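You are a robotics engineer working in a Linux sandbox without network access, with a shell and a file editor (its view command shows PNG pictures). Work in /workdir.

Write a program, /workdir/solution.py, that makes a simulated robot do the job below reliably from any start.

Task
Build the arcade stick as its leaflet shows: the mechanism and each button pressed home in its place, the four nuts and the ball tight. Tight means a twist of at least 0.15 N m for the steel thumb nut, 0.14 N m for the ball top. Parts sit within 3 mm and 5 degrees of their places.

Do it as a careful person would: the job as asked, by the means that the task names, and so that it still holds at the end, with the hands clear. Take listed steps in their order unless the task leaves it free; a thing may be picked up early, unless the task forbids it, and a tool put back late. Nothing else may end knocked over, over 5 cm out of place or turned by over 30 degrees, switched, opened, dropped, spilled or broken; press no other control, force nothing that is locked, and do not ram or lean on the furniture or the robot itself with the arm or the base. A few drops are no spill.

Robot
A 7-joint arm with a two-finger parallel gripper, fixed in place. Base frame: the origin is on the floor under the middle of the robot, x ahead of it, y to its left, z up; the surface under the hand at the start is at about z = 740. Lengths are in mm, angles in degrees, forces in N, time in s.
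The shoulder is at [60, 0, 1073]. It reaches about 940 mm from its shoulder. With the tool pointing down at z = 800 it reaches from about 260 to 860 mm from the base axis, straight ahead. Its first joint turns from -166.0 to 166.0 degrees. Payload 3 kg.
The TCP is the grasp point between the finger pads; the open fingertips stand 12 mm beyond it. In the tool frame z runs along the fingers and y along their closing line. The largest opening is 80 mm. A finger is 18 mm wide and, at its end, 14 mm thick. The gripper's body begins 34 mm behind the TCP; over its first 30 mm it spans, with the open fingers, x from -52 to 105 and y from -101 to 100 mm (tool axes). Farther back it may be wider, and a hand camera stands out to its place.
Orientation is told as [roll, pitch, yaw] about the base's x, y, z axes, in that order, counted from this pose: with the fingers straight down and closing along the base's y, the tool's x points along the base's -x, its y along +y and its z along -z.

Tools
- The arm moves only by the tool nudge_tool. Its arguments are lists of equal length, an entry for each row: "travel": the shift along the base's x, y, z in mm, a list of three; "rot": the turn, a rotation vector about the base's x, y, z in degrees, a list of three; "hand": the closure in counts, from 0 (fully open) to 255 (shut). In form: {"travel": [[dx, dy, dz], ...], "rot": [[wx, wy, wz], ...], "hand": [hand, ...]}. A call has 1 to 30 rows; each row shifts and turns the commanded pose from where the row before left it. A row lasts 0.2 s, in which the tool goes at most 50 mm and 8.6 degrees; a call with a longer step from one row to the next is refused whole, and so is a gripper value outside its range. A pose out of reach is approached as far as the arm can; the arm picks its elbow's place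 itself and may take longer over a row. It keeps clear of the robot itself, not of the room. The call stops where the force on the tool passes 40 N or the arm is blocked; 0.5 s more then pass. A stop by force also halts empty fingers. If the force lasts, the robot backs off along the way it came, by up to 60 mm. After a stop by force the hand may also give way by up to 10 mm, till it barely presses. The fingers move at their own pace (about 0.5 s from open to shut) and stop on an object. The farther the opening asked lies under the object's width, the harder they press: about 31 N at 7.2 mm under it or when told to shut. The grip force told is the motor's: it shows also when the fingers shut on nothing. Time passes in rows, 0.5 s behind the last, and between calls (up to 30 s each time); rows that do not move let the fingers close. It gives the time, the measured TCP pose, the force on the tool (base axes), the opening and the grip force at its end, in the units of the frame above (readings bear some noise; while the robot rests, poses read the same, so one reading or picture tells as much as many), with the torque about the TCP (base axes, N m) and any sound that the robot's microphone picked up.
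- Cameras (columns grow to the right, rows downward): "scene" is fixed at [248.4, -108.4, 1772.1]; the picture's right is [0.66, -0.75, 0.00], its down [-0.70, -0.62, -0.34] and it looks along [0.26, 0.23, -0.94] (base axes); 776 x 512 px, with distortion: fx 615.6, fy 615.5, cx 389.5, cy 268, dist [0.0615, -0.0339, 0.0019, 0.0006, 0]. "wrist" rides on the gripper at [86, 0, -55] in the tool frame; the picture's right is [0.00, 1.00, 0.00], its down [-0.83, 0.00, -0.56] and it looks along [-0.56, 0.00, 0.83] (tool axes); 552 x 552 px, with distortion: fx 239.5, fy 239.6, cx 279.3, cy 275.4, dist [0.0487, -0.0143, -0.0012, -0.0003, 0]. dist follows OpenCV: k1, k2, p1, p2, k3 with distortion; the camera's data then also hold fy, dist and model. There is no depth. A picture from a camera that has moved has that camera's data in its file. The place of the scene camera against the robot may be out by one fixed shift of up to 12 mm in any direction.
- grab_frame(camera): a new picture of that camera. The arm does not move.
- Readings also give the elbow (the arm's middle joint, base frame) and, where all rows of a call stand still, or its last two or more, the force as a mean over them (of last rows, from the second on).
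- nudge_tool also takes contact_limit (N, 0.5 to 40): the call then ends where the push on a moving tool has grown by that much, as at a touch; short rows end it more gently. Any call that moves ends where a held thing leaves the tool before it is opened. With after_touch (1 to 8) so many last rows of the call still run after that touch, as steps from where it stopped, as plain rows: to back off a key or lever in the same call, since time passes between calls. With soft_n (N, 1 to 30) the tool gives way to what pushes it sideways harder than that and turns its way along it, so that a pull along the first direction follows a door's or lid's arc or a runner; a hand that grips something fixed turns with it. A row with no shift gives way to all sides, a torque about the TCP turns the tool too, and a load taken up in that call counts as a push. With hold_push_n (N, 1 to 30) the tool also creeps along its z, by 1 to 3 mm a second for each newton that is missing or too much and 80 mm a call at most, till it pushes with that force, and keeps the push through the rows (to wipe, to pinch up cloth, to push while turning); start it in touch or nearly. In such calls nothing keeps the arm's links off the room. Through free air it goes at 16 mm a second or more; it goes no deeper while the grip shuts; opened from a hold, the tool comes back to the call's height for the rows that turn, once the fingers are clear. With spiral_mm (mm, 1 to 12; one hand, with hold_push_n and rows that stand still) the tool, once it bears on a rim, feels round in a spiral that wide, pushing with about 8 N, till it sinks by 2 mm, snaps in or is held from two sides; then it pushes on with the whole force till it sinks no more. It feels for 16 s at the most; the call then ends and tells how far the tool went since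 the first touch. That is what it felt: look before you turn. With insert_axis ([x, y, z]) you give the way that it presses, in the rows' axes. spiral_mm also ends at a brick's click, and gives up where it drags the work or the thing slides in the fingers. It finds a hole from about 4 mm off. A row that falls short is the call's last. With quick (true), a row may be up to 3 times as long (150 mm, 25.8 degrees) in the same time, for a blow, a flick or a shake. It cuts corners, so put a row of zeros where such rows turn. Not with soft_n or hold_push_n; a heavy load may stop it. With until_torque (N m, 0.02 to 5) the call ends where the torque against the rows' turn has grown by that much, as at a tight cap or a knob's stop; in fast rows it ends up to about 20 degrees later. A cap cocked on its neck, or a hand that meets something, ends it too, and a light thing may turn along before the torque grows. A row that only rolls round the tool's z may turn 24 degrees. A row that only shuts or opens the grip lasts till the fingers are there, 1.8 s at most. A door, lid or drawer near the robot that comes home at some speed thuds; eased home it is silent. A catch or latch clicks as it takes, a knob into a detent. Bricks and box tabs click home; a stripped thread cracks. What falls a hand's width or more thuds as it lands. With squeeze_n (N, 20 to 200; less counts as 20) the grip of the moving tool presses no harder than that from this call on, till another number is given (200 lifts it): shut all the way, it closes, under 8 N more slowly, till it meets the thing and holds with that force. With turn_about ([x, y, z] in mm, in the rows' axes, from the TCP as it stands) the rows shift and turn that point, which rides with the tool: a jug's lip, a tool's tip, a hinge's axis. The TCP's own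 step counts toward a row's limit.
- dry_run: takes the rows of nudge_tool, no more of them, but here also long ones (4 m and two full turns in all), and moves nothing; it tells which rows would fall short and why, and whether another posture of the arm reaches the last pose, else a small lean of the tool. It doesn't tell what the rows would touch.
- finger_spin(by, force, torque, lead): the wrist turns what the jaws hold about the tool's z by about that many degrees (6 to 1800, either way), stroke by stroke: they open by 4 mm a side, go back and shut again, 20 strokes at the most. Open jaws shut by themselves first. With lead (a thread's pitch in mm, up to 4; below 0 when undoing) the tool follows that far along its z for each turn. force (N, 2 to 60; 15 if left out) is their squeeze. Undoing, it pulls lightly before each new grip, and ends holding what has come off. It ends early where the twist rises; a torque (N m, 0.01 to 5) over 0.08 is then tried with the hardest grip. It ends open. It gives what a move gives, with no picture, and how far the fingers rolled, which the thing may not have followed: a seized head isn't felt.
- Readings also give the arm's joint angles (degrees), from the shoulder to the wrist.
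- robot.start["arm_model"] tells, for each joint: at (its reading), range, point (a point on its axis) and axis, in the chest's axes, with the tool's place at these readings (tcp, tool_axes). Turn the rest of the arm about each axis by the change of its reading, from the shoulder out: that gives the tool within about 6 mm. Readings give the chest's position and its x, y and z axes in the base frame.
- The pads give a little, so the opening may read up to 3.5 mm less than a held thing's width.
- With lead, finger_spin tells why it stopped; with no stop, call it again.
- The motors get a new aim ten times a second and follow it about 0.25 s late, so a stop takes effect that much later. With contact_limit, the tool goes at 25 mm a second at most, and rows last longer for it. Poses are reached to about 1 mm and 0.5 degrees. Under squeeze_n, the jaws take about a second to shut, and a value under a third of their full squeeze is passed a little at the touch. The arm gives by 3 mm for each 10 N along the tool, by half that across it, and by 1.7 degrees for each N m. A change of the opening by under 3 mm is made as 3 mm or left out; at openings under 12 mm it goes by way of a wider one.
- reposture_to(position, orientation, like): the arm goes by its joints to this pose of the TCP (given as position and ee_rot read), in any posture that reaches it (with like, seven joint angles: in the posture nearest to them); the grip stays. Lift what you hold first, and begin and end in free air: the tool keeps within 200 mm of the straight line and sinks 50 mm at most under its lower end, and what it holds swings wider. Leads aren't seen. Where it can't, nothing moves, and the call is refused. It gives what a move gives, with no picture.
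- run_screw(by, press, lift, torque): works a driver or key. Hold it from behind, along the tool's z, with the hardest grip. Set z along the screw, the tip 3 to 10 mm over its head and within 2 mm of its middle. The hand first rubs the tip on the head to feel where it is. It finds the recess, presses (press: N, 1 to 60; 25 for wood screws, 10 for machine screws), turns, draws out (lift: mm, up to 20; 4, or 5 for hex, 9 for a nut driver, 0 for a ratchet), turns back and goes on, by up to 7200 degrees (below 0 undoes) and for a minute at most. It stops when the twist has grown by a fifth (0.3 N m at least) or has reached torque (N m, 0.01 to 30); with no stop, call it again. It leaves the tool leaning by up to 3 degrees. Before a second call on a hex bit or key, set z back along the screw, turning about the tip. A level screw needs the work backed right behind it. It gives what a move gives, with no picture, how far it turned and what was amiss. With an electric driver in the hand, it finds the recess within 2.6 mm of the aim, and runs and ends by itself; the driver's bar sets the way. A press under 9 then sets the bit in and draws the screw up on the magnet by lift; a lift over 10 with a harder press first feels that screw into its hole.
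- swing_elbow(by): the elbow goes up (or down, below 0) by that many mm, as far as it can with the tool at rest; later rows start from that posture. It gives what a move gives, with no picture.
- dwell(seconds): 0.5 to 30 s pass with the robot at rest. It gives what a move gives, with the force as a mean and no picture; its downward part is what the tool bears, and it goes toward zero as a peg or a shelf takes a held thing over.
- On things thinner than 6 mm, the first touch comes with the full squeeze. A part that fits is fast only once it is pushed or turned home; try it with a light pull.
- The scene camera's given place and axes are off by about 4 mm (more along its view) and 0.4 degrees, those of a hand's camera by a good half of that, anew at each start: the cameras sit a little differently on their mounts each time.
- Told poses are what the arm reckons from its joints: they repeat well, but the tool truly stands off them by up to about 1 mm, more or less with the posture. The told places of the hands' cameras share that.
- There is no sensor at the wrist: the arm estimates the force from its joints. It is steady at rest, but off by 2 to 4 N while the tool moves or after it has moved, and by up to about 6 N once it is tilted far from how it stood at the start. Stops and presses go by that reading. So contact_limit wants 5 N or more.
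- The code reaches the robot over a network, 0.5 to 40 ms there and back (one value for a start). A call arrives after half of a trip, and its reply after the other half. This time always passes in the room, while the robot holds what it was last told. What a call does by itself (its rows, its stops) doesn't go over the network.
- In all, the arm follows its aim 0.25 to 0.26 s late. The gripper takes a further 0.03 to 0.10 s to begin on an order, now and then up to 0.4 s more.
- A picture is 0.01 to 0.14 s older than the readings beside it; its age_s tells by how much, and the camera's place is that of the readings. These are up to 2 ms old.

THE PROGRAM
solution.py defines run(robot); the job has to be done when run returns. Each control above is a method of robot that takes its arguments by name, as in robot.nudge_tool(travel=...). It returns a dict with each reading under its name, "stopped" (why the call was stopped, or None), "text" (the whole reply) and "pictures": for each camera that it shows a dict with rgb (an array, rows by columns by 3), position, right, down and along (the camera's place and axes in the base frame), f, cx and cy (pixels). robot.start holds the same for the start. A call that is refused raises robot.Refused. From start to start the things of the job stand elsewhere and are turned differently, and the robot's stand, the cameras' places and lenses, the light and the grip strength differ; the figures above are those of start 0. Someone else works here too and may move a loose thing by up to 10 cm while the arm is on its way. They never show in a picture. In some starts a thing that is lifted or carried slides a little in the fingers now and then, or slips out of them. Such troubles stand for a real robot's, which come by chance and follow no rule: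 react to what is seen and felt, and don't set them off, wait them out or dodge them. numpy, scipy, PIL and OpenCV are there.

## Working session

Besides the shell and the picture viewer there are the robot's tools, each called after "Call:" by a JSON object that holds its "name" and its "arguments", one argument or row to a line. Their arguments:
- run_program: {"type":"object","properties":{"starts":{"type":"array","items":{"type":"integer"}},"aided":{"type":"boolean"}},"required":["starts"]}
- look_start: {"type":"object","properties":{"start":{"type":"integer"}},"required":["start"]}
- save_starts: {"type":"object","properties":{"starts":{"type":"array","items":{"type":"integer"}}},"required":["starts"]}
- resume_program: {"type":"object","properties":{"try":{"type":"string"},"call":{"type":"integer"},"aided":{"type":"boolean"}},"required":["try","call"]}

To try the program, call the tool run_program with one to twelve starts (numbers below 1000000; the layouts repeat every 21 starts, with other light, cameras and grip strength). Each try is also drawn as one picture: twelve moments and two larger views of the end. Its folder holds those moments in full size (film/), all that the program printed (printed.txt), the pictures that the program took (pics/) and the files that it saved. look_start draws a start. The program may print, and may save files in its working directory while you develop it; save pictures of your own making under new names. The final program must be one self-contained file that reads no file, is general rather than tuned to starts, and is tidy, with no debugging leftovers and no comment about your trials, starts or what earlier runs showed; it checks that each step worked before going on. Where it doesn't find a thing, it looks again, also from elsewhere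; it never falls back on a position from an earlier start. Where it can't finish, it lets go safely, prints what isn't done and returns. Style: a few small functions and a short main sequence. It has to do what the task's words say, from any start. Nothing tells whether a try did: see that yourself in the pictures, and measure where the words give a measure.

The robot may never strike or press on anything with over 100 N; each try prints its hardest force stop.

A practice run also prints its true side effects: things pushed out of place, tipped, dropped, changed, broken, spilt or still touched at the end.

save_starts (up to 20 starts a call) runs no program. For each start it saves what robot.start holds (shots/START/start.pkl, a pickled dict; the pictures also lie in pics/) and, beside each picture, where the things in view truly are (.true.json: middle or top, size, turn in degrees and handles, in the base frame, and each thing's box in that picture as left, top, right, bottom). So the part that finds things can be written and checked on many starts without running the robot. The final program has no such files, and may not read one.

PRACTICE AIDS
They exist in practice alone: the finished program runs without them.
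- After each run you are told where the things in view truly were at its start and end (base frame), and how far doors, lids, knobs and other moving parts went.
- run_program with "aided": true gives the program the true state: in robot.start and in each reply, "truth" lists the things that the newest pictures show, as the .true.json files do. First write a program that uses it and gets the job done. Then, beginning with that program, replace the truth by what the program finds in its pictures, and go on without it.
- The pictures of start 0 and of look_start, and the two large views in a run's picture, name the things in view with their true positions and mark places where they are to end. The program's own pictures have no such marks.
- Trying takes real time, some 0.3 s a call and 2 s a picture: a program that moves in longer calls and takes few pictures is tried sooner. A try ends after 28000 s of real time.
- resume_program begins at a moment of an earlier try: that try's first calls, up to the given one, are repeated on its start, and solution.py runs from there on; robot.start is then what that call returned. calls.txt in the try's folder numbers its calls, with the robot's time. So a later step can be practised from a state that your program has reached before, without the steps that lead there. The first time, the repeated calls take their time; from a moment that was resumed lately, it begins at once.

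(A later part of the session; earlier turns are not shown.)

```bash
cd /workdir; for d in runs/047_start*; do echo "== $d"; grep '^X' $d/log.txt; done
```

```text
== runs/047_start0
X ready [S] snap 302
X put [PS] snap 361
X spin slow60 240 240 [ 0. -3.  8.] [-69.8  -3.6 118.3  -0.1   0.1] [PgrSogrogroPgrSo] snap 450
X spin hold10 480 240 [ 1. -3. 10.] [-69.7  -3.3 117.7   0.4   0.1] [gro] snap 463
X spin fs4 720 fingers rolled: 240.0 | strokes: 2 [fo] snap 485
X spin slow60 959 239 [ 1. -2.  7.] [-70.   -3.7 116.3  -0.3   0. ] [grogrogrogro] snap 552
X spin hold10 719 -240 [-2. -0.  9.] [-70.2  -3.5 116.6   0.    0. ] [gro] snap 565
X spin hold20 479 -240 [ 0. -2. 20.] [-70.1  -3.7 115.8   0.5   2.1] [gro] snap 577
X spin hold120 719 240 [ 1. -2. 10.] [-69.9  -3.5 117.1   0.    0.1] [grogro] snap 597
X spin fs15 959 fingers rolled: 240.0 | strokes: 3 [fo] snap 619
X spin hold20 719 -240 [-2.  0. 18.] [-70.   -3.4 115.3  -0.1   0.9] [gro] snap 632
X spin slow60 480 -239 [ 0. -2.  6.] [-70.   -4.2 117.5   0.3  -0.2] [grogrogrogro] snap 700
X spin hold120 720 240 [ 0. -2.  8.] [-70.3  -3.5 116.9  -0.1  -0.1] [grogro] snap 720
X spin hold10 960 240 [ 2.  0. 10.] [-69.7  -3.3 116.5   0.3  -0.7] [gro] snap 732
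X spin hold120 721 -239 [ 1. -0. 12.] [-70.4  -3.9 116.9  -0.2  -0. ] [grogro] snap 749
X spin hold120 481 -240 [-1. -1. 11.] [-70.   -3.9 118.1  -0.1   0.1] [grogro] snap 766
X spin fs4 721 fingers rolled: 240.0 | strokes: 3 [fo] snap 786
X spin hold20 961 240 [ 1. -1. 21.] [-70.3  -4.  114.7   0.6  -0.3] [gro] snap 797
X spin hold120 721 -240 [-1.  1. 11.] [-70.4  -3.8 117.2   0.    0.1] [grogro] snap 815
X spin hold120 481 -240 [-0. -1. 10.] [-71.   -3.5 117.6  -0.1   0.1] [grogro] snap 832
X spin soft 721 240 [-1. -1. -0.] [-70.5  -3.9 116.5  -0.4   0.1] [gro] snap 842
X spin fs15 961 fingers rolled: 240.0 | strokes: 2 [fo] snap 861
X spin slow60 721 -239 [-2. -3.  7.] [-70.4  -3.8 117.    0.    0. ] [grogrogrogro] snap 918
X spin slow60 482 -240 [ 4. -3.  8.] [-70.4  -3.4 118.2   0.3  -0.1] [grogrogrogro] snap 975
== runs/047_start1
X ready [S] snap 267
X put [PS] snap 328
X spin hold10 240 240 [-2.  0.  9.] [-69.7  -4.8 118.2   1.4  -1.2] [gro] snap 345
X spin slow60 300 60 [ 3. -1.  5.] [-70.2  -3.1 118.3   0.    0.1] [Pgro] pop 373
== runs/047_start10
X ready [S] snap 296
X put [PS] snap 364
X spin hold10 240 240 [-1.  2. 11.] [-70.6  -4.3 117.6   0.2  -0. ] [gro] snap 382
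X spin slow60 480 240 [-2. -2.  6.] [-70.4  -4.  117.4  -0.    0.4] [grogroPgrSogro] snap 473
X spin hold120 720 240 [ 1. -4. 11.] [-70.1  -3.9 117.3  -0.3  -0.3] [grogro] snap 494
X spin fs15 960 fingers rolled: 240.0 | strokes: 3 [fo] snap 520
X spin slow60 721 -239 [ 2. -2.  6.] [-70.1  -3.7 117.   -0.3  -0.1] [grogrogrogro] snap 585
X spin hold10 481 -240 [-3. -1. 11.] [-70.3  -5.  117.   -0.1   0.6] [PgrSo] snap 599
X spin hold20 722 240 [-2.  1. 23.] [-70.2  -4.6 111.    1.    0.5] [gro] snap 612
X spin fs15 962 fingers rolled: 240.0 | strokes: 3 [fo] snap 643
X spin hold120 721 -240 [-2.  1. 11.] [-70.8  -4.1 116.7  -0.7  -0.3] [grogro] snap 663
X spin hold120 482 -240 [-2.  1. 12.] [-70.4  -4.3 117.4  -0.5  -0.4] [grogro] snap 686
X spin hold120 721 240 [-1. -4.  9.] [-69.8  -4.5 117.    0.   -0.1] [grogro] snap 703
X spin slow60 960 239 [ 0. -3.  4.] [-70.2  -3.7 116.   -0.1  -0.1] [grogrogroPgro] pop 774
== runs/047_start12
X ready [S] snap 304
X put [PS] snap 372
X spin hold10 240 240 [ 0. -1.  9.] [-69.7  -4.6 118.8  -0.1  -0.1] [gro] snap 390
X spin fs15 480 fingers rolled: 240.0 | strokes: 3 [fo] snap 428
X spin fs15 720 fingers rolled: 240.0 | strokes: 3 [fo] snap 458
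X spin fs15 960 fingers rolled: 240.0 | strokes: 3 [fo] snap 482
X spin hold120 720 -240 [ 0. -0. 10.] [-70.1  -4.7 117.2  -0.2  -0.5] [grogro] snap 502
X spin hold20 480 -240 [ 2.  1. 20.] [-69.9  -5.1 116.9   0.7   1.3] [gro] snap 516
X spin hold10 720 240 [ 1. -0. 10.] [-70.2  -4.9 116.6   0.3  -0.2] [gro] snap 530
X spin fs15 960 fingers rolled: 240.0 | strokes: 3 [fo] snap 559
X spin slow60 720 -240 [ 2. -4.  6.] [-69.9  -4.1 117.4   0.3  -0.3] [grogrogrogro] snap 625
X spin hold20 480 -240 [-1. -2. 21.] [-69.7  -5.5 117.3  -0.6   0.2] [gro] snap 636
X spin fs4 720 fingers rolled: 240.0 | strokes: 2 [fo] snap 653
X spin fs15 960 fingers rolled: 240.0 | strokes: 3 [fo] snap 681
X spin soft 720 -240 [ 1. -0. -2.] [-69.9  -4.8 117.   -0.2   0.6] [gro] snap 696
X spin soft 480 -240 [-2.  3. -1.] [-69.9  -4.6 117.8  -0.3   0.5] [gro] snap 710
X spin fs15 720 fingers rolled: 240.0 | strokes: 2 [fo] snap 723
X spin hold120 960 240 [ 1. -4. 10.] [-69.7  -4.4 115.9   0.1  -0.2] [grogro] snap 747
X spin hold120 720 -240 [ 0. -3. 10.] [-70.6  -4.1 116.6  -0.5   0.1] [grogro] snap 766
X spin soft 480 -240 [-2.  2.  0.] [-69.8  -3.9 117.4   0.2   1. ] [gro] snap 779
X spin soft 720 240 [ 2. -2.  1.] [-70.   -4.3 117.6   0.   -0.3] [gro] snap 790
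X spin fs4 960 fingers rolled: 240.0 | strokes: 3 [fo] snap 816
X spin hold20 720 -240 [-2. -0. 19.] [-69.9  -4.6 116.4  -0.3   0.5] [gro] snap 828
X spin hold10 480 -240 [1. 2. 7.] [-69.9  -5.3 118.3  -0.8   1.1] [gro] snap 841
X spin slow60 720 240 [ 3. -3.  6.] [-69.9  -4.1 116.8  -0.4   0.4] [grogrogrogro] snap 900
X spin slow60 960 239 [ 1. -2.  6.] [-70.2  -4.3 116.   -0.1   0. ] [grogrogrogro] snap 959
X spin hold10 720 -240 [-1.  3. 12.] [-69.8  -3.9 116.7  -0.2   0.4] [gro] snap 970
X spin slow60 480 -240 [ 1. -1.  5.] [-70.2  -3.8 117.6   0.1  -0.4] [grogrogrogro] snap 1033
== runs/047_start13
X ready [S] snap 227
X put [] snap 288
X spin fs4 85 heard: pop | fingers rolled: 85.0 | strokes: 2 | stopped: it has come off its thread and is still held [PfSo] snap 304
X spin fs15 325 fingers rolled: 240.0 | strokes: 3 [fo] snap 329
X spin fs4 565 fingers rolled: 240.0 | strokes: 3 [fo] snap 357
X spin fs4 715 heard: pop | fingers rolled: 150.0 | strokes: 2 | stopped: it has come off its thread and is still held [PfSo] snap 373
X spin hold20 955 240 [-2.  3. 19.] [-69.4  -4.  115.4   0.4   0.7] [gro] snap 391
X spin slow60 715 -240 [ 0. -4.  8.] [-69.7  -4.2 117.3   0.2   0.1] [grogrogrogro] snap 481
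X spin hold20 475 -240 [-1.  2. 19.] [-69.6  -3.4 117.5  -0.2   0.6] [gro] snap 496
X spin fs15 715 fingers rolled: 240.0 | strokes: 2 [fo] snap 512
X spin hold120 955 240 [-1. -0. 11.] [-70.9  -3.3 115.3  -0.3   0.5] [grogro] snap 537
X spin slow60 895 -60 [ 0. -2.  6.] [-69.9  -4.  116.6   0.   -0.1] [Pgro] pop 557
== runs/047_start14
X ready [S] snap 270
X put [] snap 333
X spin fs4 240 fingers rolled: 240.0 | strokes: 3 [fo] snap 364
X spin soft 480 240 [-0.  2. -2.] [-69.6  -3.3 119.2   0.2  -0.2] [gPro] pop 383
== runs/047_start17
X ready [S] snap 290
X put [] snap 355
X spin slow60 240 240 [-2. -2.  4.] [-70.7  -4.  118.   -0.1   0. ] [grogrogPrSogro] snap 437
X spin hold10 480 240 [ 0. -2.  9.] [-70.5  -3.9 117.6  -0.1   0.1] [gro] snap 452
X spin hold10 720 240 [-0. -2. 11.] [-70.3  -3.8 117.    0.8  -0.7] [gro] snap 472
X spin hold20 960 240 [-1. -0. 18.] [-70.6  -3.8 114.7   1.4  -2.8] [PgrSo] snap 492
X spin slow60 721 -240 [ 0. -3.  5.] [-70.   -4.2 116.2   0.1  -0.1] [groPgrSogrogro] snap 565
X spin hold10 481 -240 [ 2. -1. 11.] [-70.3  -3.7 117.4   0.2   0.5] [gro] snap 577
X spin fs15 721 fingers rolled: 240.0 | strokes: 2 [fo] snap 592
X spin fs4 961 fingers rolled: 240.0 | strokes: 3 [fo] snap 616
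X spin slow60 722 -239 [-1. -0.  4.] [-70.1  -3.6 116.6  -0.1  -0.1] [grogrogrogro] snap 688
X spin hold10 482 -240 [ 2. -1.  9.] [-70.3  -4.8 117.9  -0.1   0.9] [gro] snap 702
X spin soft 722 240 [ 2.  2. -1.] [-70.   -4.1 117.5   0.5  -1. ] [gro] snap 713
X spin hold120 962 240 [-1. -0. 12.] [-70.3  -3.7 116.2  -0.2  -0.3] [grogro] snap 735
X spin hold120 722 -240 [-1.  0. 10.] [-70.4  -3.9 116.8  -0.1  -0.3] [grogro] snap 756
X spin hold20 482 -240 [ 0. -2. 20.] [-70.3  -4.7 116.8   0.2   1.6] [gro] snap 767
X spin hold120 602 120 [-0.  2.  9.] [-70.6  -3.9 117.1   0.2  -0.2] [Pgro] pop 778
== runs/047_start2
X ready [S] snap 262
X put [] snap 327
X spin hold10 240 240 [1. 3. 8.] [-69.5  -3.7 118.7   0.5   0.2] [gPrSo] snap 346
X spin slow60 481 240 [1. 1. 4.] [-69.4  -3.7 117.5   0.1   0.1] [grogrogrogro] snap 427
X spin slow60 721 240 [ 1. -5.  6.] [-70.   -3.9 116.9  -0.1   0.3] [grogrogrogro] snap 496
X spin fs4 961 fingers rolled: 240.0 | strokes: 3 [fo] snap 516
X spin hold10 721 -240 [1. 1. 8.] [-69.7  -3.9 116.8   0.    0.4] [gro] snap 527
X spin soft 480 -240 [-0. -2.  0.] [-69.6  -4.1 118.    0.4  -0.3] [gro] snap 538
X spin hold10 720 240 [ 1. -0. 10.] [-69.8  -3.8 116.6   0.4   0.1] [gro] snap 547
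X spin fs4 960 fingers rolled: 240.0 | strokes: 3 [fo] snap 569
X spin soft 720 -240 [-0.  1. -1.] [-69.9  -3.8 116.9   0.3   0.2] [gro] snap 579
X spin hold20 480 -240 [ 0. -0. 22.] [-69.9  -3.6 116.4  -0.7   0.9] [gro] snap 597
X spin hold10 720 240 [ 2. -0. 10.] [-69.9  -4.  116.8  -0.4  -0.4] [gro] snap 607
X spin slow60 960 240 [ 1. -2.  6.] [-69.7  -3.9 115.8   0.2   0.5] [grogrogrogro] snap 678
X spin slow60 720 -240 [ 1. -3.  6.] [-69.9  -4.1 117.1  -0.1  -0.3] [grogrogrogro] snap 745
X spin soft 480 -240 [1. 1. 0.] [-70.   -3.4 117.5   0.    0.4] [gro] snap 758
X spin fs15 720 fingers rolled: 240.0 | strokes: 2 [fo] snap 771
X spin slow60 959 239 [ 1. -1.  6.] [-70.4  -4.2 116.1   0.2  -0.2] [grogrogrogro] snap 834
X spin hold20 719 -240 [-1.  0. 22.] [-69.8  -4.  115.7  -0.6   0.9] [gro] snap 847
X spin hold120 479 -240 [ 2.  0. 10.] [-69.6  -3.9 117.6  -0.3   0.1] [grogro] snap 863
X spin soft 719 240 [-0.  1.  1.] [-69.8  -3.6 117.1   0.   -0.3] [gro] snap 873
X spin soft 959 240 [-1.  1.  2.] [-69.8  -3.3 116.2   0.   -1.3] [gro] snap 886
X spin soft 719 -240 [-0. -1. -1.] [-70.2  -3.  116.7  -0.1   0.9] [gro] snap 895
X spin slow60 480 -239 [ 1. -3.  6.] [-69.9  -3.8 117.8   0.3  -0.5] [grogroPgrSogro] snap 953
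== runs/047_start4
X ready [S] snap 285
X put [] snap 352
X spin fs15 87 heard: pop | fingers rolled: 87.0 | strokes: 2 | stopped: it has come off its thread and is still held [PfSo] snap 367
X spin fs15 327 fingers rolled: 240.0 | strokes: 2 [fo] snap 396
X spin hold120 567 240 [ 0. -2.  7.] [-69.6  -4.6 117.6  -0.3  -0.5] [grogro] snap 424
X spin fs15 807 fingers rolled: 240.0 | strokes: 3 [fo] snap 449
X spin fs15 1047 fingers rolled: 240.0 | strokes: 3 [fo] snap 474
X spin slow60 807 -240 [-1. -3.  5.] [-69.9  -4.2 116.9   0.4  -0.2] [grogrogrogro] snap 546
X spin hold120 567 -240 [-1. -0.  7.] [-70.3  -3.9 117.2  -0.2   0.2] [grogro] snap 567
X spin hold10 327 -240 [ 1. -1.  9.] [-70.3  -4.1 117.3  -0.1   0.6] [gro] snap 581
X spin hold120 567 240 [ 1. -4.  8.] [-69.9  -4.3 117.1   0.   -0.6] [grogro] snap 603
X spin slow60 807 240 [-0. -3.  5.] [-70.   -3.7 116.4   0.1   0.1] [grogrogrogro] snap 678
X spin slow60 1046 240 [-1. -2.  6.] [-70.3  -3.8 116.8  -0.1   0.3] [grogrogrogro] snap 752
X spin slow60 807 -239 [-1.  0.  5.] [-70.3  -4.6 116.5   0.1  -0.2] [grogrogrogro] snap 819
X spin hold20 567 -240 [ 0. -2. 20.] [-70.4  -4.  116.3  -0.5   0.3] [gro] snap 830
X spin slow60 328 -239 [ 1. -3.  4.] [-70.3  -3.4 117.8   0.    0.1] [grogrogrogro] snap 893
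X spin hold10 568 240 [-1.  4.  9.] [-70.3  -3.9 116.8   0.7  -0.9] [gro] snap 906
X spin fs15 808 fingers rolled: 240.0 | strokes: 3 [fo] snap 933
X spin hold10 1048 240 [ 3. -2. 10.] [-69.6  -3.4 115.3   0.1  -1. ] [gro] snap 943
X spin hold20 808 -240 [-0.  0. 18.] [-70.6  -3.6 115.5  -0.9   1.3] [gro] snap 954
X spin hold120 568 -240 [-2. -0.  9.] [-70.9  -3.4 117.2  -0.3   0.1] [grogro] snap 973
== runs/047_start5
X ready [S] snap 286
X put [] snap 346
X spin slow60 239 239 [0. 0. 6.] [-70.1  -3.9 118.7  -0.2   0.1] [grogrogrogro] snap 427
X spin hold10 479 240 [-1.  1.  8.] [-70.1  -4.  118.    0.3  -0.2] [gro] snap 441
X spin soft 719 240 [ 0. -1. -2.] [-70.7  -3.1 118.6  -0.6  -0.5] [gPro] pop 461
== runs/047_start7
X ready [S] snap 322
X put [] snap 388
X spin fs15 240 fingers rolled: 240.0 | strokes: 3 [fo] snap 417
X spin fs15 480 fingers rolled: 240.0 | strokes: 3 [fo] snap 446
X spin hold10 720 240 [-0. -2.  8.] [-70.1  -3.8 117.    0.2   0.3] [gro] snap 459
X spin hold10 960 240 [ 2. -2. 10.] [-70.2  -4.2 116.3   0.3  -0.2] [gPrSo] snap 477
X spin hold10 720 -240 [-2. -0. 11.] [-70.2  -4.5 117.6   0.    0.2] [gro] snap 494
X spin hold120 480 -240 [-1.  2. 10.] [-70.5  -3.9 117.2  -0.2  -0.3] [grogro] snap 521
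X spin hold10 720 240 [-1. -2.  9.] [-70.2  -4.4 117.    0.1  -0.7] [gro] snap 533
X spin hold10 960 240 [ 0. -1. 11.] [-70.2  -4.2 116.1   0.5  -0.3] [gro] snap 546
X spin soft 720 -240 [-1. -0.  3.] [-70.8  -4.5 117.6  -0.1   1.6] [gPrSo] snap 556
X spin hold120 480 -240 [-2. -3. 10.] [-71.7  -3.4 117.3   0.   -0.3] [grogro] snap 573
X spin fs15 720 fingers rolled: 240.0 | strokes: 3 [fo] snap 595
X spin slow60 960 240 [ 0. -3.  3.] [-70.7  -3.6 115.9  -0.1   0.1] [grogroPgrSogro] snap 666
X spin hold120 720 -240 [ 1. -2.  7.] [-70.4  -3.2 117.    0.1   0.4] [grogro] snap 689
X spin hold20 480 -240 [ 2. -1. 18.] [-70.4  -4.1 117.4   0.9   0.9] [gro] snap 702
X spin fs4 720 fingers rolled: 240.0 | strokes: 2 [fo] snap 720
X spin hold20 960 240 [-1.  1. 19.] [-70.1  -3.5 115.7   0.4   0.3] [gro] snap 736
X spin hold10 720 -240 [ 1.  0. 10.] [-70.5  -3.8 117.3   0.4   0.6] [gro] snap 749
X spin hold20 480 -240 [-0. -1. 21.] [-70.3  -4.4 117.    0.5   0.5] [gro] snap 763
X spin fs4 720 fingers rolled: 240.0 | strokes: 2 [fo] snap 779
X spin slow60 780 60 [-3.  2.  6.] [-70.4  -4.1 116.5  -0.2   0.2] [Pgro] pop 797
== runs/047_start9
X ready [S] snap 436
X put [] snap 487
X spin fs4 60 heard: pop | fingers rolled: 60.0 | strokes: 1 | stopped: it has come off its thread and is still held [PfSo] snap 500
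X spin slow60 299 239 [ 3. -3.  6.] [-69.4  -4.  118.5   0.    0.3] [grogrogrogro] snap 562
X spin soft 539 240 [-2. -0.  1.] [-70.2  -4.  118.1  -0.2  -0.3] [PgrSo] snap 572
X spin fs4 779 fingers rolled: 240.0 | strokes: 3 [fo] snap 593
X spin hold20 1019 240 [-2.  1. 18.] [-70.6  -4.9 115.8  -0.1  -0.4] [gro] snap 606
X spin soft 779 -240 [2. 0. 2.] [-69.6  -4.9 117.2   0.    0. ] [gro] snap 616
X spin hold120 539 -240 [ 2.  1. 11.] [-69.8  -4.4 117.3   0.1  -0.2] [grogro] snap 637
X spin hold10 299 -240 [ 3. -1. 16.] [-69.7  -4.7 117.4  -0.3   0.3] [gro] snap 648
X spin fs15 539 fingers rolled: 240.0 | strokes: 2 [fo] snap 660
X spin hold20 779 240 [-3. -1. 21.] [-69.6  -4.5 116.3   1.   -0.6] [gro] snap 673
X spin slow60 1018 239 [1. 2. 7.] [-69.5  -4.  116.5  -0.3   0.3] [grogrogrogro] snap 742
X spin slow60 779 -239 [ 0. -0.  6.] [-70.   -4.8 116.2  -0.1   0.1] [grogrogrogro] snap 803
X spin slow60 540 -239 [ 3. -6.  8.] [-70.3  -4.5 118.   -0.1  -0.3] [grogrogrogro] snap 859
X spin hold10 300 -240 [ 0.  0. 11.] [-69.8  -4.4 117.6   0.1   0.2] [gro] snap 870
X spin slow60 541 240 [-1. -1.  6.] [-69.8  -3.8 117.8  -0.3  -0.2] [grogrogrogro] snap 924
X spin fs15 781 fingers rolled: 240.0 | strokes: 3 [fo] snap 941
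X spin slow60 1020 239 [ 1. -2.  7.] [-70.3  -4.  116.2  -0.1   0. ] [grogrogrogro] snap 995
X spin hold20 780 -240 [ 1. -1. 21.] [-70.   -4.2 115.1  -1.2   2.9] [gro] snap 1007
X spin hold120 541 -240 [-1.  1.  9.] [-70.2  -4.2 117.8  -0.1   0.9] [grogro] snap 1026
X spin soft 300 -240 [0. 0. 1.] [-70.2  -4.5 117.9   0.5   0.3] [gro] snap 1035
X spin fs15 540 fingers rolled: 240.0 | strokes: 2 [fo] snap 1048
X spin hold120 781 240 [ 1. -3. 13.] [-70.1  -4.1 117.4  -0.2   0. ] [grogro] snap 1065
X spin soft 1021 240 [ 1. -0.  0.] [-69.7  -3.7 116.2  -0.4   0.2] [gro] snap 1074
X spin slow60 780 -241 [-1. -1.  7.] [-70.4  -4.2 117.1   0.2   0.1] [grogrogrogro] snap 1128
```

```bash
cd /workdir; cat dev/src/80_job.py; cat dev/ballx3.py
```

```text
def over_seat(bench, step):
    """Brings the held part over its seat, true to how it sits in the fingers; gives the tool's pose at the seat."""
    held, arm, blocks, options = bench.held, bench.arm, bench.obstacles(), []
    for angle in range(0, 360, 180 if held.part.yaws else 15) if held.part is not PANEL else [0]:
        seat = step.seat @ Place([0, 0, 0], turn(angle * UP))
        pose = arm.unwound(tool_pose(seat @ held.place.inverse()))
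        room = min(15, gaps(tool_place(pose).at(HAND), blocks).min())
        if bench.reaches(pose):
            options.append((0.05 * abs(pose[5] - arm.easy_yaw(pose)) + 12 * bench.mishaps_near(pose) - room, seat, pose))
    if not options:
        raise OutOfReach(f"the seat of the {held.part.name} is out of reach")
    _, seat, pose = min(options, key=lambda option: option[0])
    above = raised(pose_for(held, seat, pose), step.lead)
    if held.part is NUT and above[1] > 0 > arm.pose[1]:     # it would fall through the open holes, so it goes round them
        bench.travel(np.r_[above[0], -110, above[2:]])
    bench.travel(above)
    if has_slid(bench) and held.part.waist:
        raise Failed(f"the {held.part.name} has slid in the fingers")
    pose = pose_for(bench.held, seat, arm.pose)
    arm.settle(raised(pose, step.lead), 0.3)
    return pose


def push(arm, force, **options):
    arm.rows(np.zeros((8, 3)), np.zeros((8, 3)), hold_push_n=force, **options)
    log('   push', arm.pose[:3], arm.reply['contact_force'], extra(arm))


def feel_in(bench, step, pose):
    """Lowers the held part into its seat, feeling round for the way in if it lands on something; True once it is in."""
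    for spiral in (2, 4, None):
        height = lower(bench, pose, 3.5 - step.short)
        log('   lowered', round(height, 1), bench.arm.pose[:2] - pose[:2], bench.arm.reply['contact_force'], bench.arm.reply['stopped'] is not None)
        if height < step.short:
            return True
        if spiral:
            push(bench.arm, 9, spiral_mm=spiral)
    return False


def dab_on(bench, step, pose):
    """Sets the ball on its thread; True once it is on. To rub it on the shaft's tip would lever the mechanism out of
    its clips, so it is tried a little aside instead. Where the shaft holds it back, or the clips sound, it is on."""
    arm = bench.arm
    for offset in [np.zeros(3), *[1.1 * heading(side) for side in (0, 180, 90, 270)]]:
        arm.settle(raised(pose, 11) + np.r_[offset, 0, 0, 0], 0.3)
        for _ in range(2):
            height = lower(bench, pose, 0.7 - step.short, touch=30)
            log('   dabbed', round(height, 1), bench.arm.pose[:2] - pose[:2], bench.arm.reply['contact_force'], bench.arm.reply['stopped'] is not None)
            if height < step.short or arm.clip == "pop":
                return True
        if not arm.shift(7 * UP, step=0.7, contact_limit=9) or arm.clip == "pop":
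            log('   caught', arm.pose[2] - pose[2], bench.arm.reply['contact_force'], arm.clip)
            lower(bench, pose, -height, touch=30)
            return True
    return False


def put_in(bench, step):
    """Brings the held part into its seat and lets go."""
    pose = over_seat(bench, step)
    if not (dab_on if step.part is BALL else feel_in)(bench, step, pose):
        bench.shunned.append(pose)
        raise Failed(f"the {step.part.name} did not go into its seat")
    bench.placed = [Thing(step.part, Place((bench.arm.pose[2] - pose[2]) * UP) @ step.seat)]
    release(bench)


def press_home(bench, step):
    """Presses on the part's top with the shut fingers, till it is heard and felt to be home."""
    arm, home = bench.arm, step.seat.at([0, 0, step.part.height + 12])
    arm.shut()
    yaw = arm.pose[5] if np.linalg.norm((arm.pose[:3] - home)[:2]) < 10 else arm.easy_yaw(home)
    bench.travel(bench.free_above(pose_at(home, yaw), 5))
    arm.clip = None
    arm.shift((home[2] - 3 - arm.pose[2]) * UP, step=2.0, contact_limit=6)
    for force in (22, 30):
        if arm.clip != "snap":
            push(arm, force, soft_n=2)
    height = arm.pose[2] - home[2]
    arm.shift(24 * UP, step=6.0)
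    if abs(height) > (2.5 if arm.clip == "snap" else 0.9):
        raise Failed(f"the {step.part.name} did not go home")


def get_round(bench, step, rise):
    """Brings the open fingers round the part at its seat; gives the point at which they hold it once it is home."""
    arm, part = bench.arm, step.part
    point = np.r_[bench.placed[0].place.point[:2], step.seat.at(part.grip)[2]]
    yaw = arm.pose[5] if np.linalg.norm((arm.pose[:3] - point)[:2]) < 10 else arm.easy_yaw(point)
    poise(bench, pose_at(point + rise * UP, yaw), part.width + part.spare)
    close_in(bench, pose_at(point + rise * UP, yaw))
    return point


def stroke(arm, part, pose, push_down, angle, rows):
    """From this pose, bears down on the part and turns it on, or lets the pads slip on it; gives the twist that it bore."""
    arm.settle(pose, 0.3)
    if not -5 < arm.shut(part.squeeze if part is BALL else 200) - part.width < 2:
        raise Failed(f"the {part.name} is not on its thread")
    arm.shift(-push_down * UP, step=3.0 if part is BALL else 2.0)
    arm.rows([-angle / 360 / rows * UP] * rows, [-angle / rows * UP] * rows)
    borne = arm.reply["moment"][2]
    if part is NUT:
        arm.shift(push_down * UP)
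    arm.open(part.width + part.spare, squeeze_n=200)
    log('   stroke', angle, borne, arm.reply["moment"][2], '=', round(borne - arm.reply["moment"][2], 2), arm.pose[:3])
    return borne - arm.reply["moment"][2]


def fasten_nut(bench, step):
    """Runs the nut down its stud till the twist rises, and then wrings it with all that the grip and a push will carry.
    The readings of the twist are rough, so their mean has to tell that the nut holds; more clearly, if no rise was felt."""
    arm, point = bench.arm, get_round(bench, step, 3)
    middle = arm.easy_yaw(point)
    for spell in range(6):
        arm.settle(pose_at(point + 3 * UP, arm.pose[5]))
        risen = arm.note(bench.robot.finger_spin(by=1800, force=15, torque=0.15, lead=1.0))["stopped"]
        log('   spin', arm.pose[:3], extra(arm), arm.reply['finger_force'])
        arm.open(NUT.width + NUT.spare, squeeze_n=200)
        if risen or spell:
            poses = (pose_at(point + 3.5 * UP, np.clip(arm.pose[5], middle - 120, middle + 140)) for _ in range(4))
            if np.mean([stroke(arm, NUT, pose, 7, 24, 24) for pose in poses]) > (0.065 if risen else 0.12):
                return arm.shift(20 * UP, step=6.0)
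    raise Failed("the thumb nut did not get tight")


def unscrew(bench, step):
    """Undoes the part and lifts it off its thread."""
    arm, part, point = bench.arm, step.part, get_round(bench, step, 1)
    for count in range(6):
        arm.open(part.width + part.spare)
        arm.move(pose_at(point + (1 + 0.72 * count) * UP, arm.easy_yaw(point) - 130))
        arm.shut()
        arm.rows([0.06 * UP] * 12, [22 * UP] * 12)
    bench.held, bench.placed = Thing(part, tool_place(pose_at(part.grip, 0)).inverse()), []
    if not arm.shift(16 * UP, step=2.0, contact_limit=6):
        bench.placed = [release(bench)]


def fasten_ball(bench, step):
    """Screws the ball down with a soft grip and short strokes, slowly at the end, till it twice bears a tight twist.
    If that levers the mechanism out of its clips, the ball has to come off again."""
    arm, point = bench.arm, get_round(bench, step, 4)
    turned, twists = 0, [0.0, 0.0]
    while min(twists[-2:]) < 0.19 and turned < 2400 and arm.clip != "pop":
        angle, rows = (24, 24) if twists[-1] >= 0.19 else (120, 8) if turned < 1200 else (60, 30)
        pose = pose_at(point + max(0, 4 - turned / 360) * UP, arm.easy_yaw(point) + 120)
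        twists.append(stroke(arm, BALL, pose, 3, angle, rows))
        turned += angle
    if arm.clip == "pop":
        unscrew(bench, step)
        raise Failed("the mechanism came out of its clips")
    if min(twists[-2:]) < 0.19:
        raise Failed("the ball top did not get tight")
    arm.shift(38 * UP, step=6.0)


# lead: the height over its seat from which a part is lowered; short: how far over it the fingers may let go;
# mark: the shape and place of something on the case, by which to take aim first.
Step = namedtuple("Step", "part seat lead short fasten mark", defaults=[None, None])
MECHANISM_SEAT, PANEL_SEAT = Place([*STICK, FLOOR - 0.8], turn(90 * UP)), Place([0, 0, RIM])
STEPS = [Step(MECHANISM, MECHANISM_SEAT, 24, 3.2, press_home),
         Step(BOARD, Place([48, 0, 24.5]), 20, 2.2),
         Step(PANEL, PANEL_SEAT, 50, 2.2),
         *[Step(NUT, Place([x, y, TOP]), 18, 7.5, fasten_nut, (STUD, Place([x, y, TOP]))) for x, y in STUDS],
         *[Step(BUTTONS[colour], Place([x, y, TOP - 25]), 36, 15.5, press_home, None if i % 3 else (ARTWORK, PANEL_SEAT))
           for i, (colour, x, y) in enumerate(BUTTON_HOLES)],
         Step(SLEEVE, Place([*STICK, 55]), 58, 2.2, None, (ARTWORK, PANEL_SEAT)),
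         Step(WASHER, Place([*STICK, TOP]), 46, 7.5),
         Step(BALL, Place([*STICK, 96.5]), 18, 5.3, fasten_ball, (SHAFT, Place([*STICK, TOP + 2])))]


def at_seat(bench, step, skew=0):
    """The part as it shows at its seat, or None."""
    part, seat = step.part, step.seat
    shape = part.shape if PANEL in bench.wanted else part.shape.above(TOP - seat.point[2])
    views = bench.look_round(seat.at(part.middle), 70 + part.radius / 2 + part.height / 2, skew=skew)
    fits = [fit(shape, views, Place(rise * UP) @ seat, (2, 2, 3, 3, 3, 3)) for rise in np.arange(0, step.short + 6, 4)]
    place, match, _ = max(fits, key=lambda result: result[1] - 0.005 * (result[0].point - seat.point)[2])
    log('  at seat', round(match, 2), place.point - seat.point, round(place.tilt, 1), round(wrap(place.yaw - seat.yaw), 1))
    return Thing(part, place) if match > (0.75 if part is NUT else 0.55) else None     # a bare stud is much like a nut


def sits(thing, step, rise=3.0):
    """Whether the thing stands straight in its seat, or no more than so far over it. The case may have crept a little."""
    if thing is None:
        return False
    offset = thing.place.at(step.part.middle) - step.seat.at(step.part.middle)
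    return np.linalg.norm(offset[:2]) < 7 and offset[2] < rise and thing.place.tilt < 5


def note_astray(bench, part, points):
    bench.astray += [(part, np.r_[point[:2], bench.ground(point)[0] + part.middle[2] + 8]) for point in points]


def free_hand(bench):
    """Backs off, and sets down what the hand still holds."""
    arm = bench.arm
    if not still_held(bench):
        if bench.held:
            way = stations(bench.taken_at[:3], arm.pose[:3], 50)
            note_astray(bench, bench.held.part, [(Place(point - arm.pose[:3]) @ tool_place(arm.pose) @ bench.held.place).point
                                                 for point in way[-4:]])
        bench.held = None
        arm.open(arm.width + 6, squeeze_n=200)
    if not arm.shift(25 * UP, step=4.0, contact_limit=15) and bench.held:
        bench.placed = [release(bench)]
    if bench.held:
        set_down(bench)


def recover(bench, step, attempt):
    """After a mishap: frees the hand, and finds out where the part has got to."""
    free_hand(bench)
    if bench.placed:
        thing = at_seat(bench, step, skew=45)
        bench.placed = [thing] if sits(thing, step, step.short + 3 if step.fasten else 3) else []
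        bench.loose += [thing] if thing and not bench.placed else []
        note_astray(bench, step.part, [] if bench.placed else [step.seat.point])
    if not bench.placed and (attempt % 2 == 0 or len(bench.loose) < len(bench.wanted)):
        take_stock(bench)


def build_in(bench, step):
    """Fetches a part, puts it in and fastens it; tries again till it is felt and seen to be home."""
    for attempt in range(7):
        try:
            if attempt:
                recover(bench, step, attempt)
            if not bench.placed:
                if bench.arm.clip == "pop" and MECHANISM not in bench.wanted:
                    press_home(bench, STEPS[0])
                if step.mark:
                    follow_case(bench, *step.mark)
                fetch(bench, step.part)
                put_in(bench, step)
            if step.fasten:
                step.fasten(bench, step)
            if sits(at_seat(bench, step), step):
                bench.built, bench.placed, bench.astray = bench.built + [Thing(step.part, step.seat)], [], []
                return bench.wanted.remove(step.part)
            log('  NOT HOME')
        except (Failed, bench.robot.Refused) as trouble:
            log('  TROUBLE', trouble, bench.arm.pose, extra(bench.arm), bench.arm.width)
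            print(f"Trouble with the {step.part.name}: {trouble}.")
            if isinstance(trouble, Missing):
                break
    raise Failed(f"the {step.part.name} could not be built in")


def run(robot):
    bench = Bench(robot)
    try:
        glimpse_kit(bench)
        measure_kit(bench)
        take_stock(bench)
        for step in STEPS:
            build_in(bench, step)
    except (Failed, robot.Refused) as trouble:
        print(f"Stopped: {trouble}. Not done: {', '.join(part.name for part in bench.wanted)}.")
    else:
        print("The arcade stick is built.")
    with suppress(Failed, robot.Refused):
        free_hand(bench)


import time, traceback
class Ear(Recorder):
    sounds = ''
    def __getattr__(self, name):
        call = Recorder.__getattr__(self, name)
        def run(**k):
            r = call(**k); self.sounds += ''.join(w[0].upper() for w in re.findall(r'snap|pop', ''.join(re.findall(r'heard:.*', r.get('text', ''))))); return r
        return run
def run(robot):
    robot = Ear(robot); b = robot.bench = Bench(robot); a = b.arm; t0 = time.time()
    rng = np.random.default_rng(int(abs(sum(robot.start['position'])) * 10) + 1); step = STEPS[17]
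    def mark(c): robot.sounds += c
    def out(*x): s, robot.sounds = robot.sounds, ''; log('X', *x, '[' + s + ']', a.clip, round(time.time() - t0))
    def own(V, sign, z):
        ang = {'hold10': 240, 'hold20': 240, 'soft': 240, 'slow60': 60, 'hold120': 120}[V]; y0 = a.easy_yaw(a.pose) + sign * 120; rolled = 0; F = []
        for k in range(240 // ang):
            p = pose_at([*STICK, z - sign * k * ang / 360], y0); a.move(p); a.settle(p, 0.4); F0 = np.array(a.reply['contact_force']); a.shut(20); mark('g'); y = a.pose[5]
            if V == 'slow60': a.shift(-3 * UP, step=3.0); a.rows([-sign * ang / 360 / 30 * UP] * 30, [-sign * 2 * UP] * 30)
            else:
                n = ang // 15; opt = dict(hold10=dict(hold_push_n=10, soft_n=2), hold120=dict(hold_push_n=10, soft_n=2), hold20=dict(hold_push_n=20, soft_n=1), soft=dict(soft_n=1))[V]
                a.rows(np.zeros((n, 3)) if V != 'hold10' else [-sign * ang / 360 / n * UP] * n, [-sign * 15 * UP] * n, **opt)
            mark('r'); F.append(np.round((np.array(a.reply['contact_force']) - F0) @ a.frame)); rolled += y - a.pose[5]; pos = a.pose[:5]
            a.open(47, squeeze_n=200); mark('o')
            if a.clip == 'pop': break
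        return rolled, F[-1], pos
    try:
        glimpse_kit(b); measure_kit(b); take_stock(b); build_in(b, STEPS[0]); out('ready')
        follow_case(b, MECHANISM.shape.above(30), MECHANISM_SEAT); fetch(b, BALL); put_in(b, step); out('put')
        get_round(b, step, 4); t1 = time.time(); turned, sign = 0, 1
        while time.time() - t1 < 600 and a.clip != 'pop':
            sign = -1 if turned > 950 else 1 if turned < 500 else sign
            V = rng.choice(['hold10', 'hold20', 'soft', 'slow60', 'hold120'] + ['fs15', 'fs4', 'fs15', 'fs4'] * (sign > 0)); z = 119 - turned / 360
            if V[:2] == 'fs':
                p = pose_at([*STICK, z], a.pose[5]); a.move(p); a.settle(p, 0.4)
                r = a.note(robot.finger_spin(by=240, force=int(V[2:]), torque=0.15, lead=1.0)); mark('f'); e = extra(a); a.open(47, squeeze_n=200); mark('o')
                turned += float(re.findall(r'rolled: (-?[\d.]+)', e)[0]); out('spin', V, round(turned), e)
            else:
                rolled, F, pos = own(V, sign, z); turned += rolled; out('spin', V, round(turned), round(rolled), F, pos)
    except Exception as e:
        log('FAILED', traceback.format_exc()); print('FAILED', e)
```

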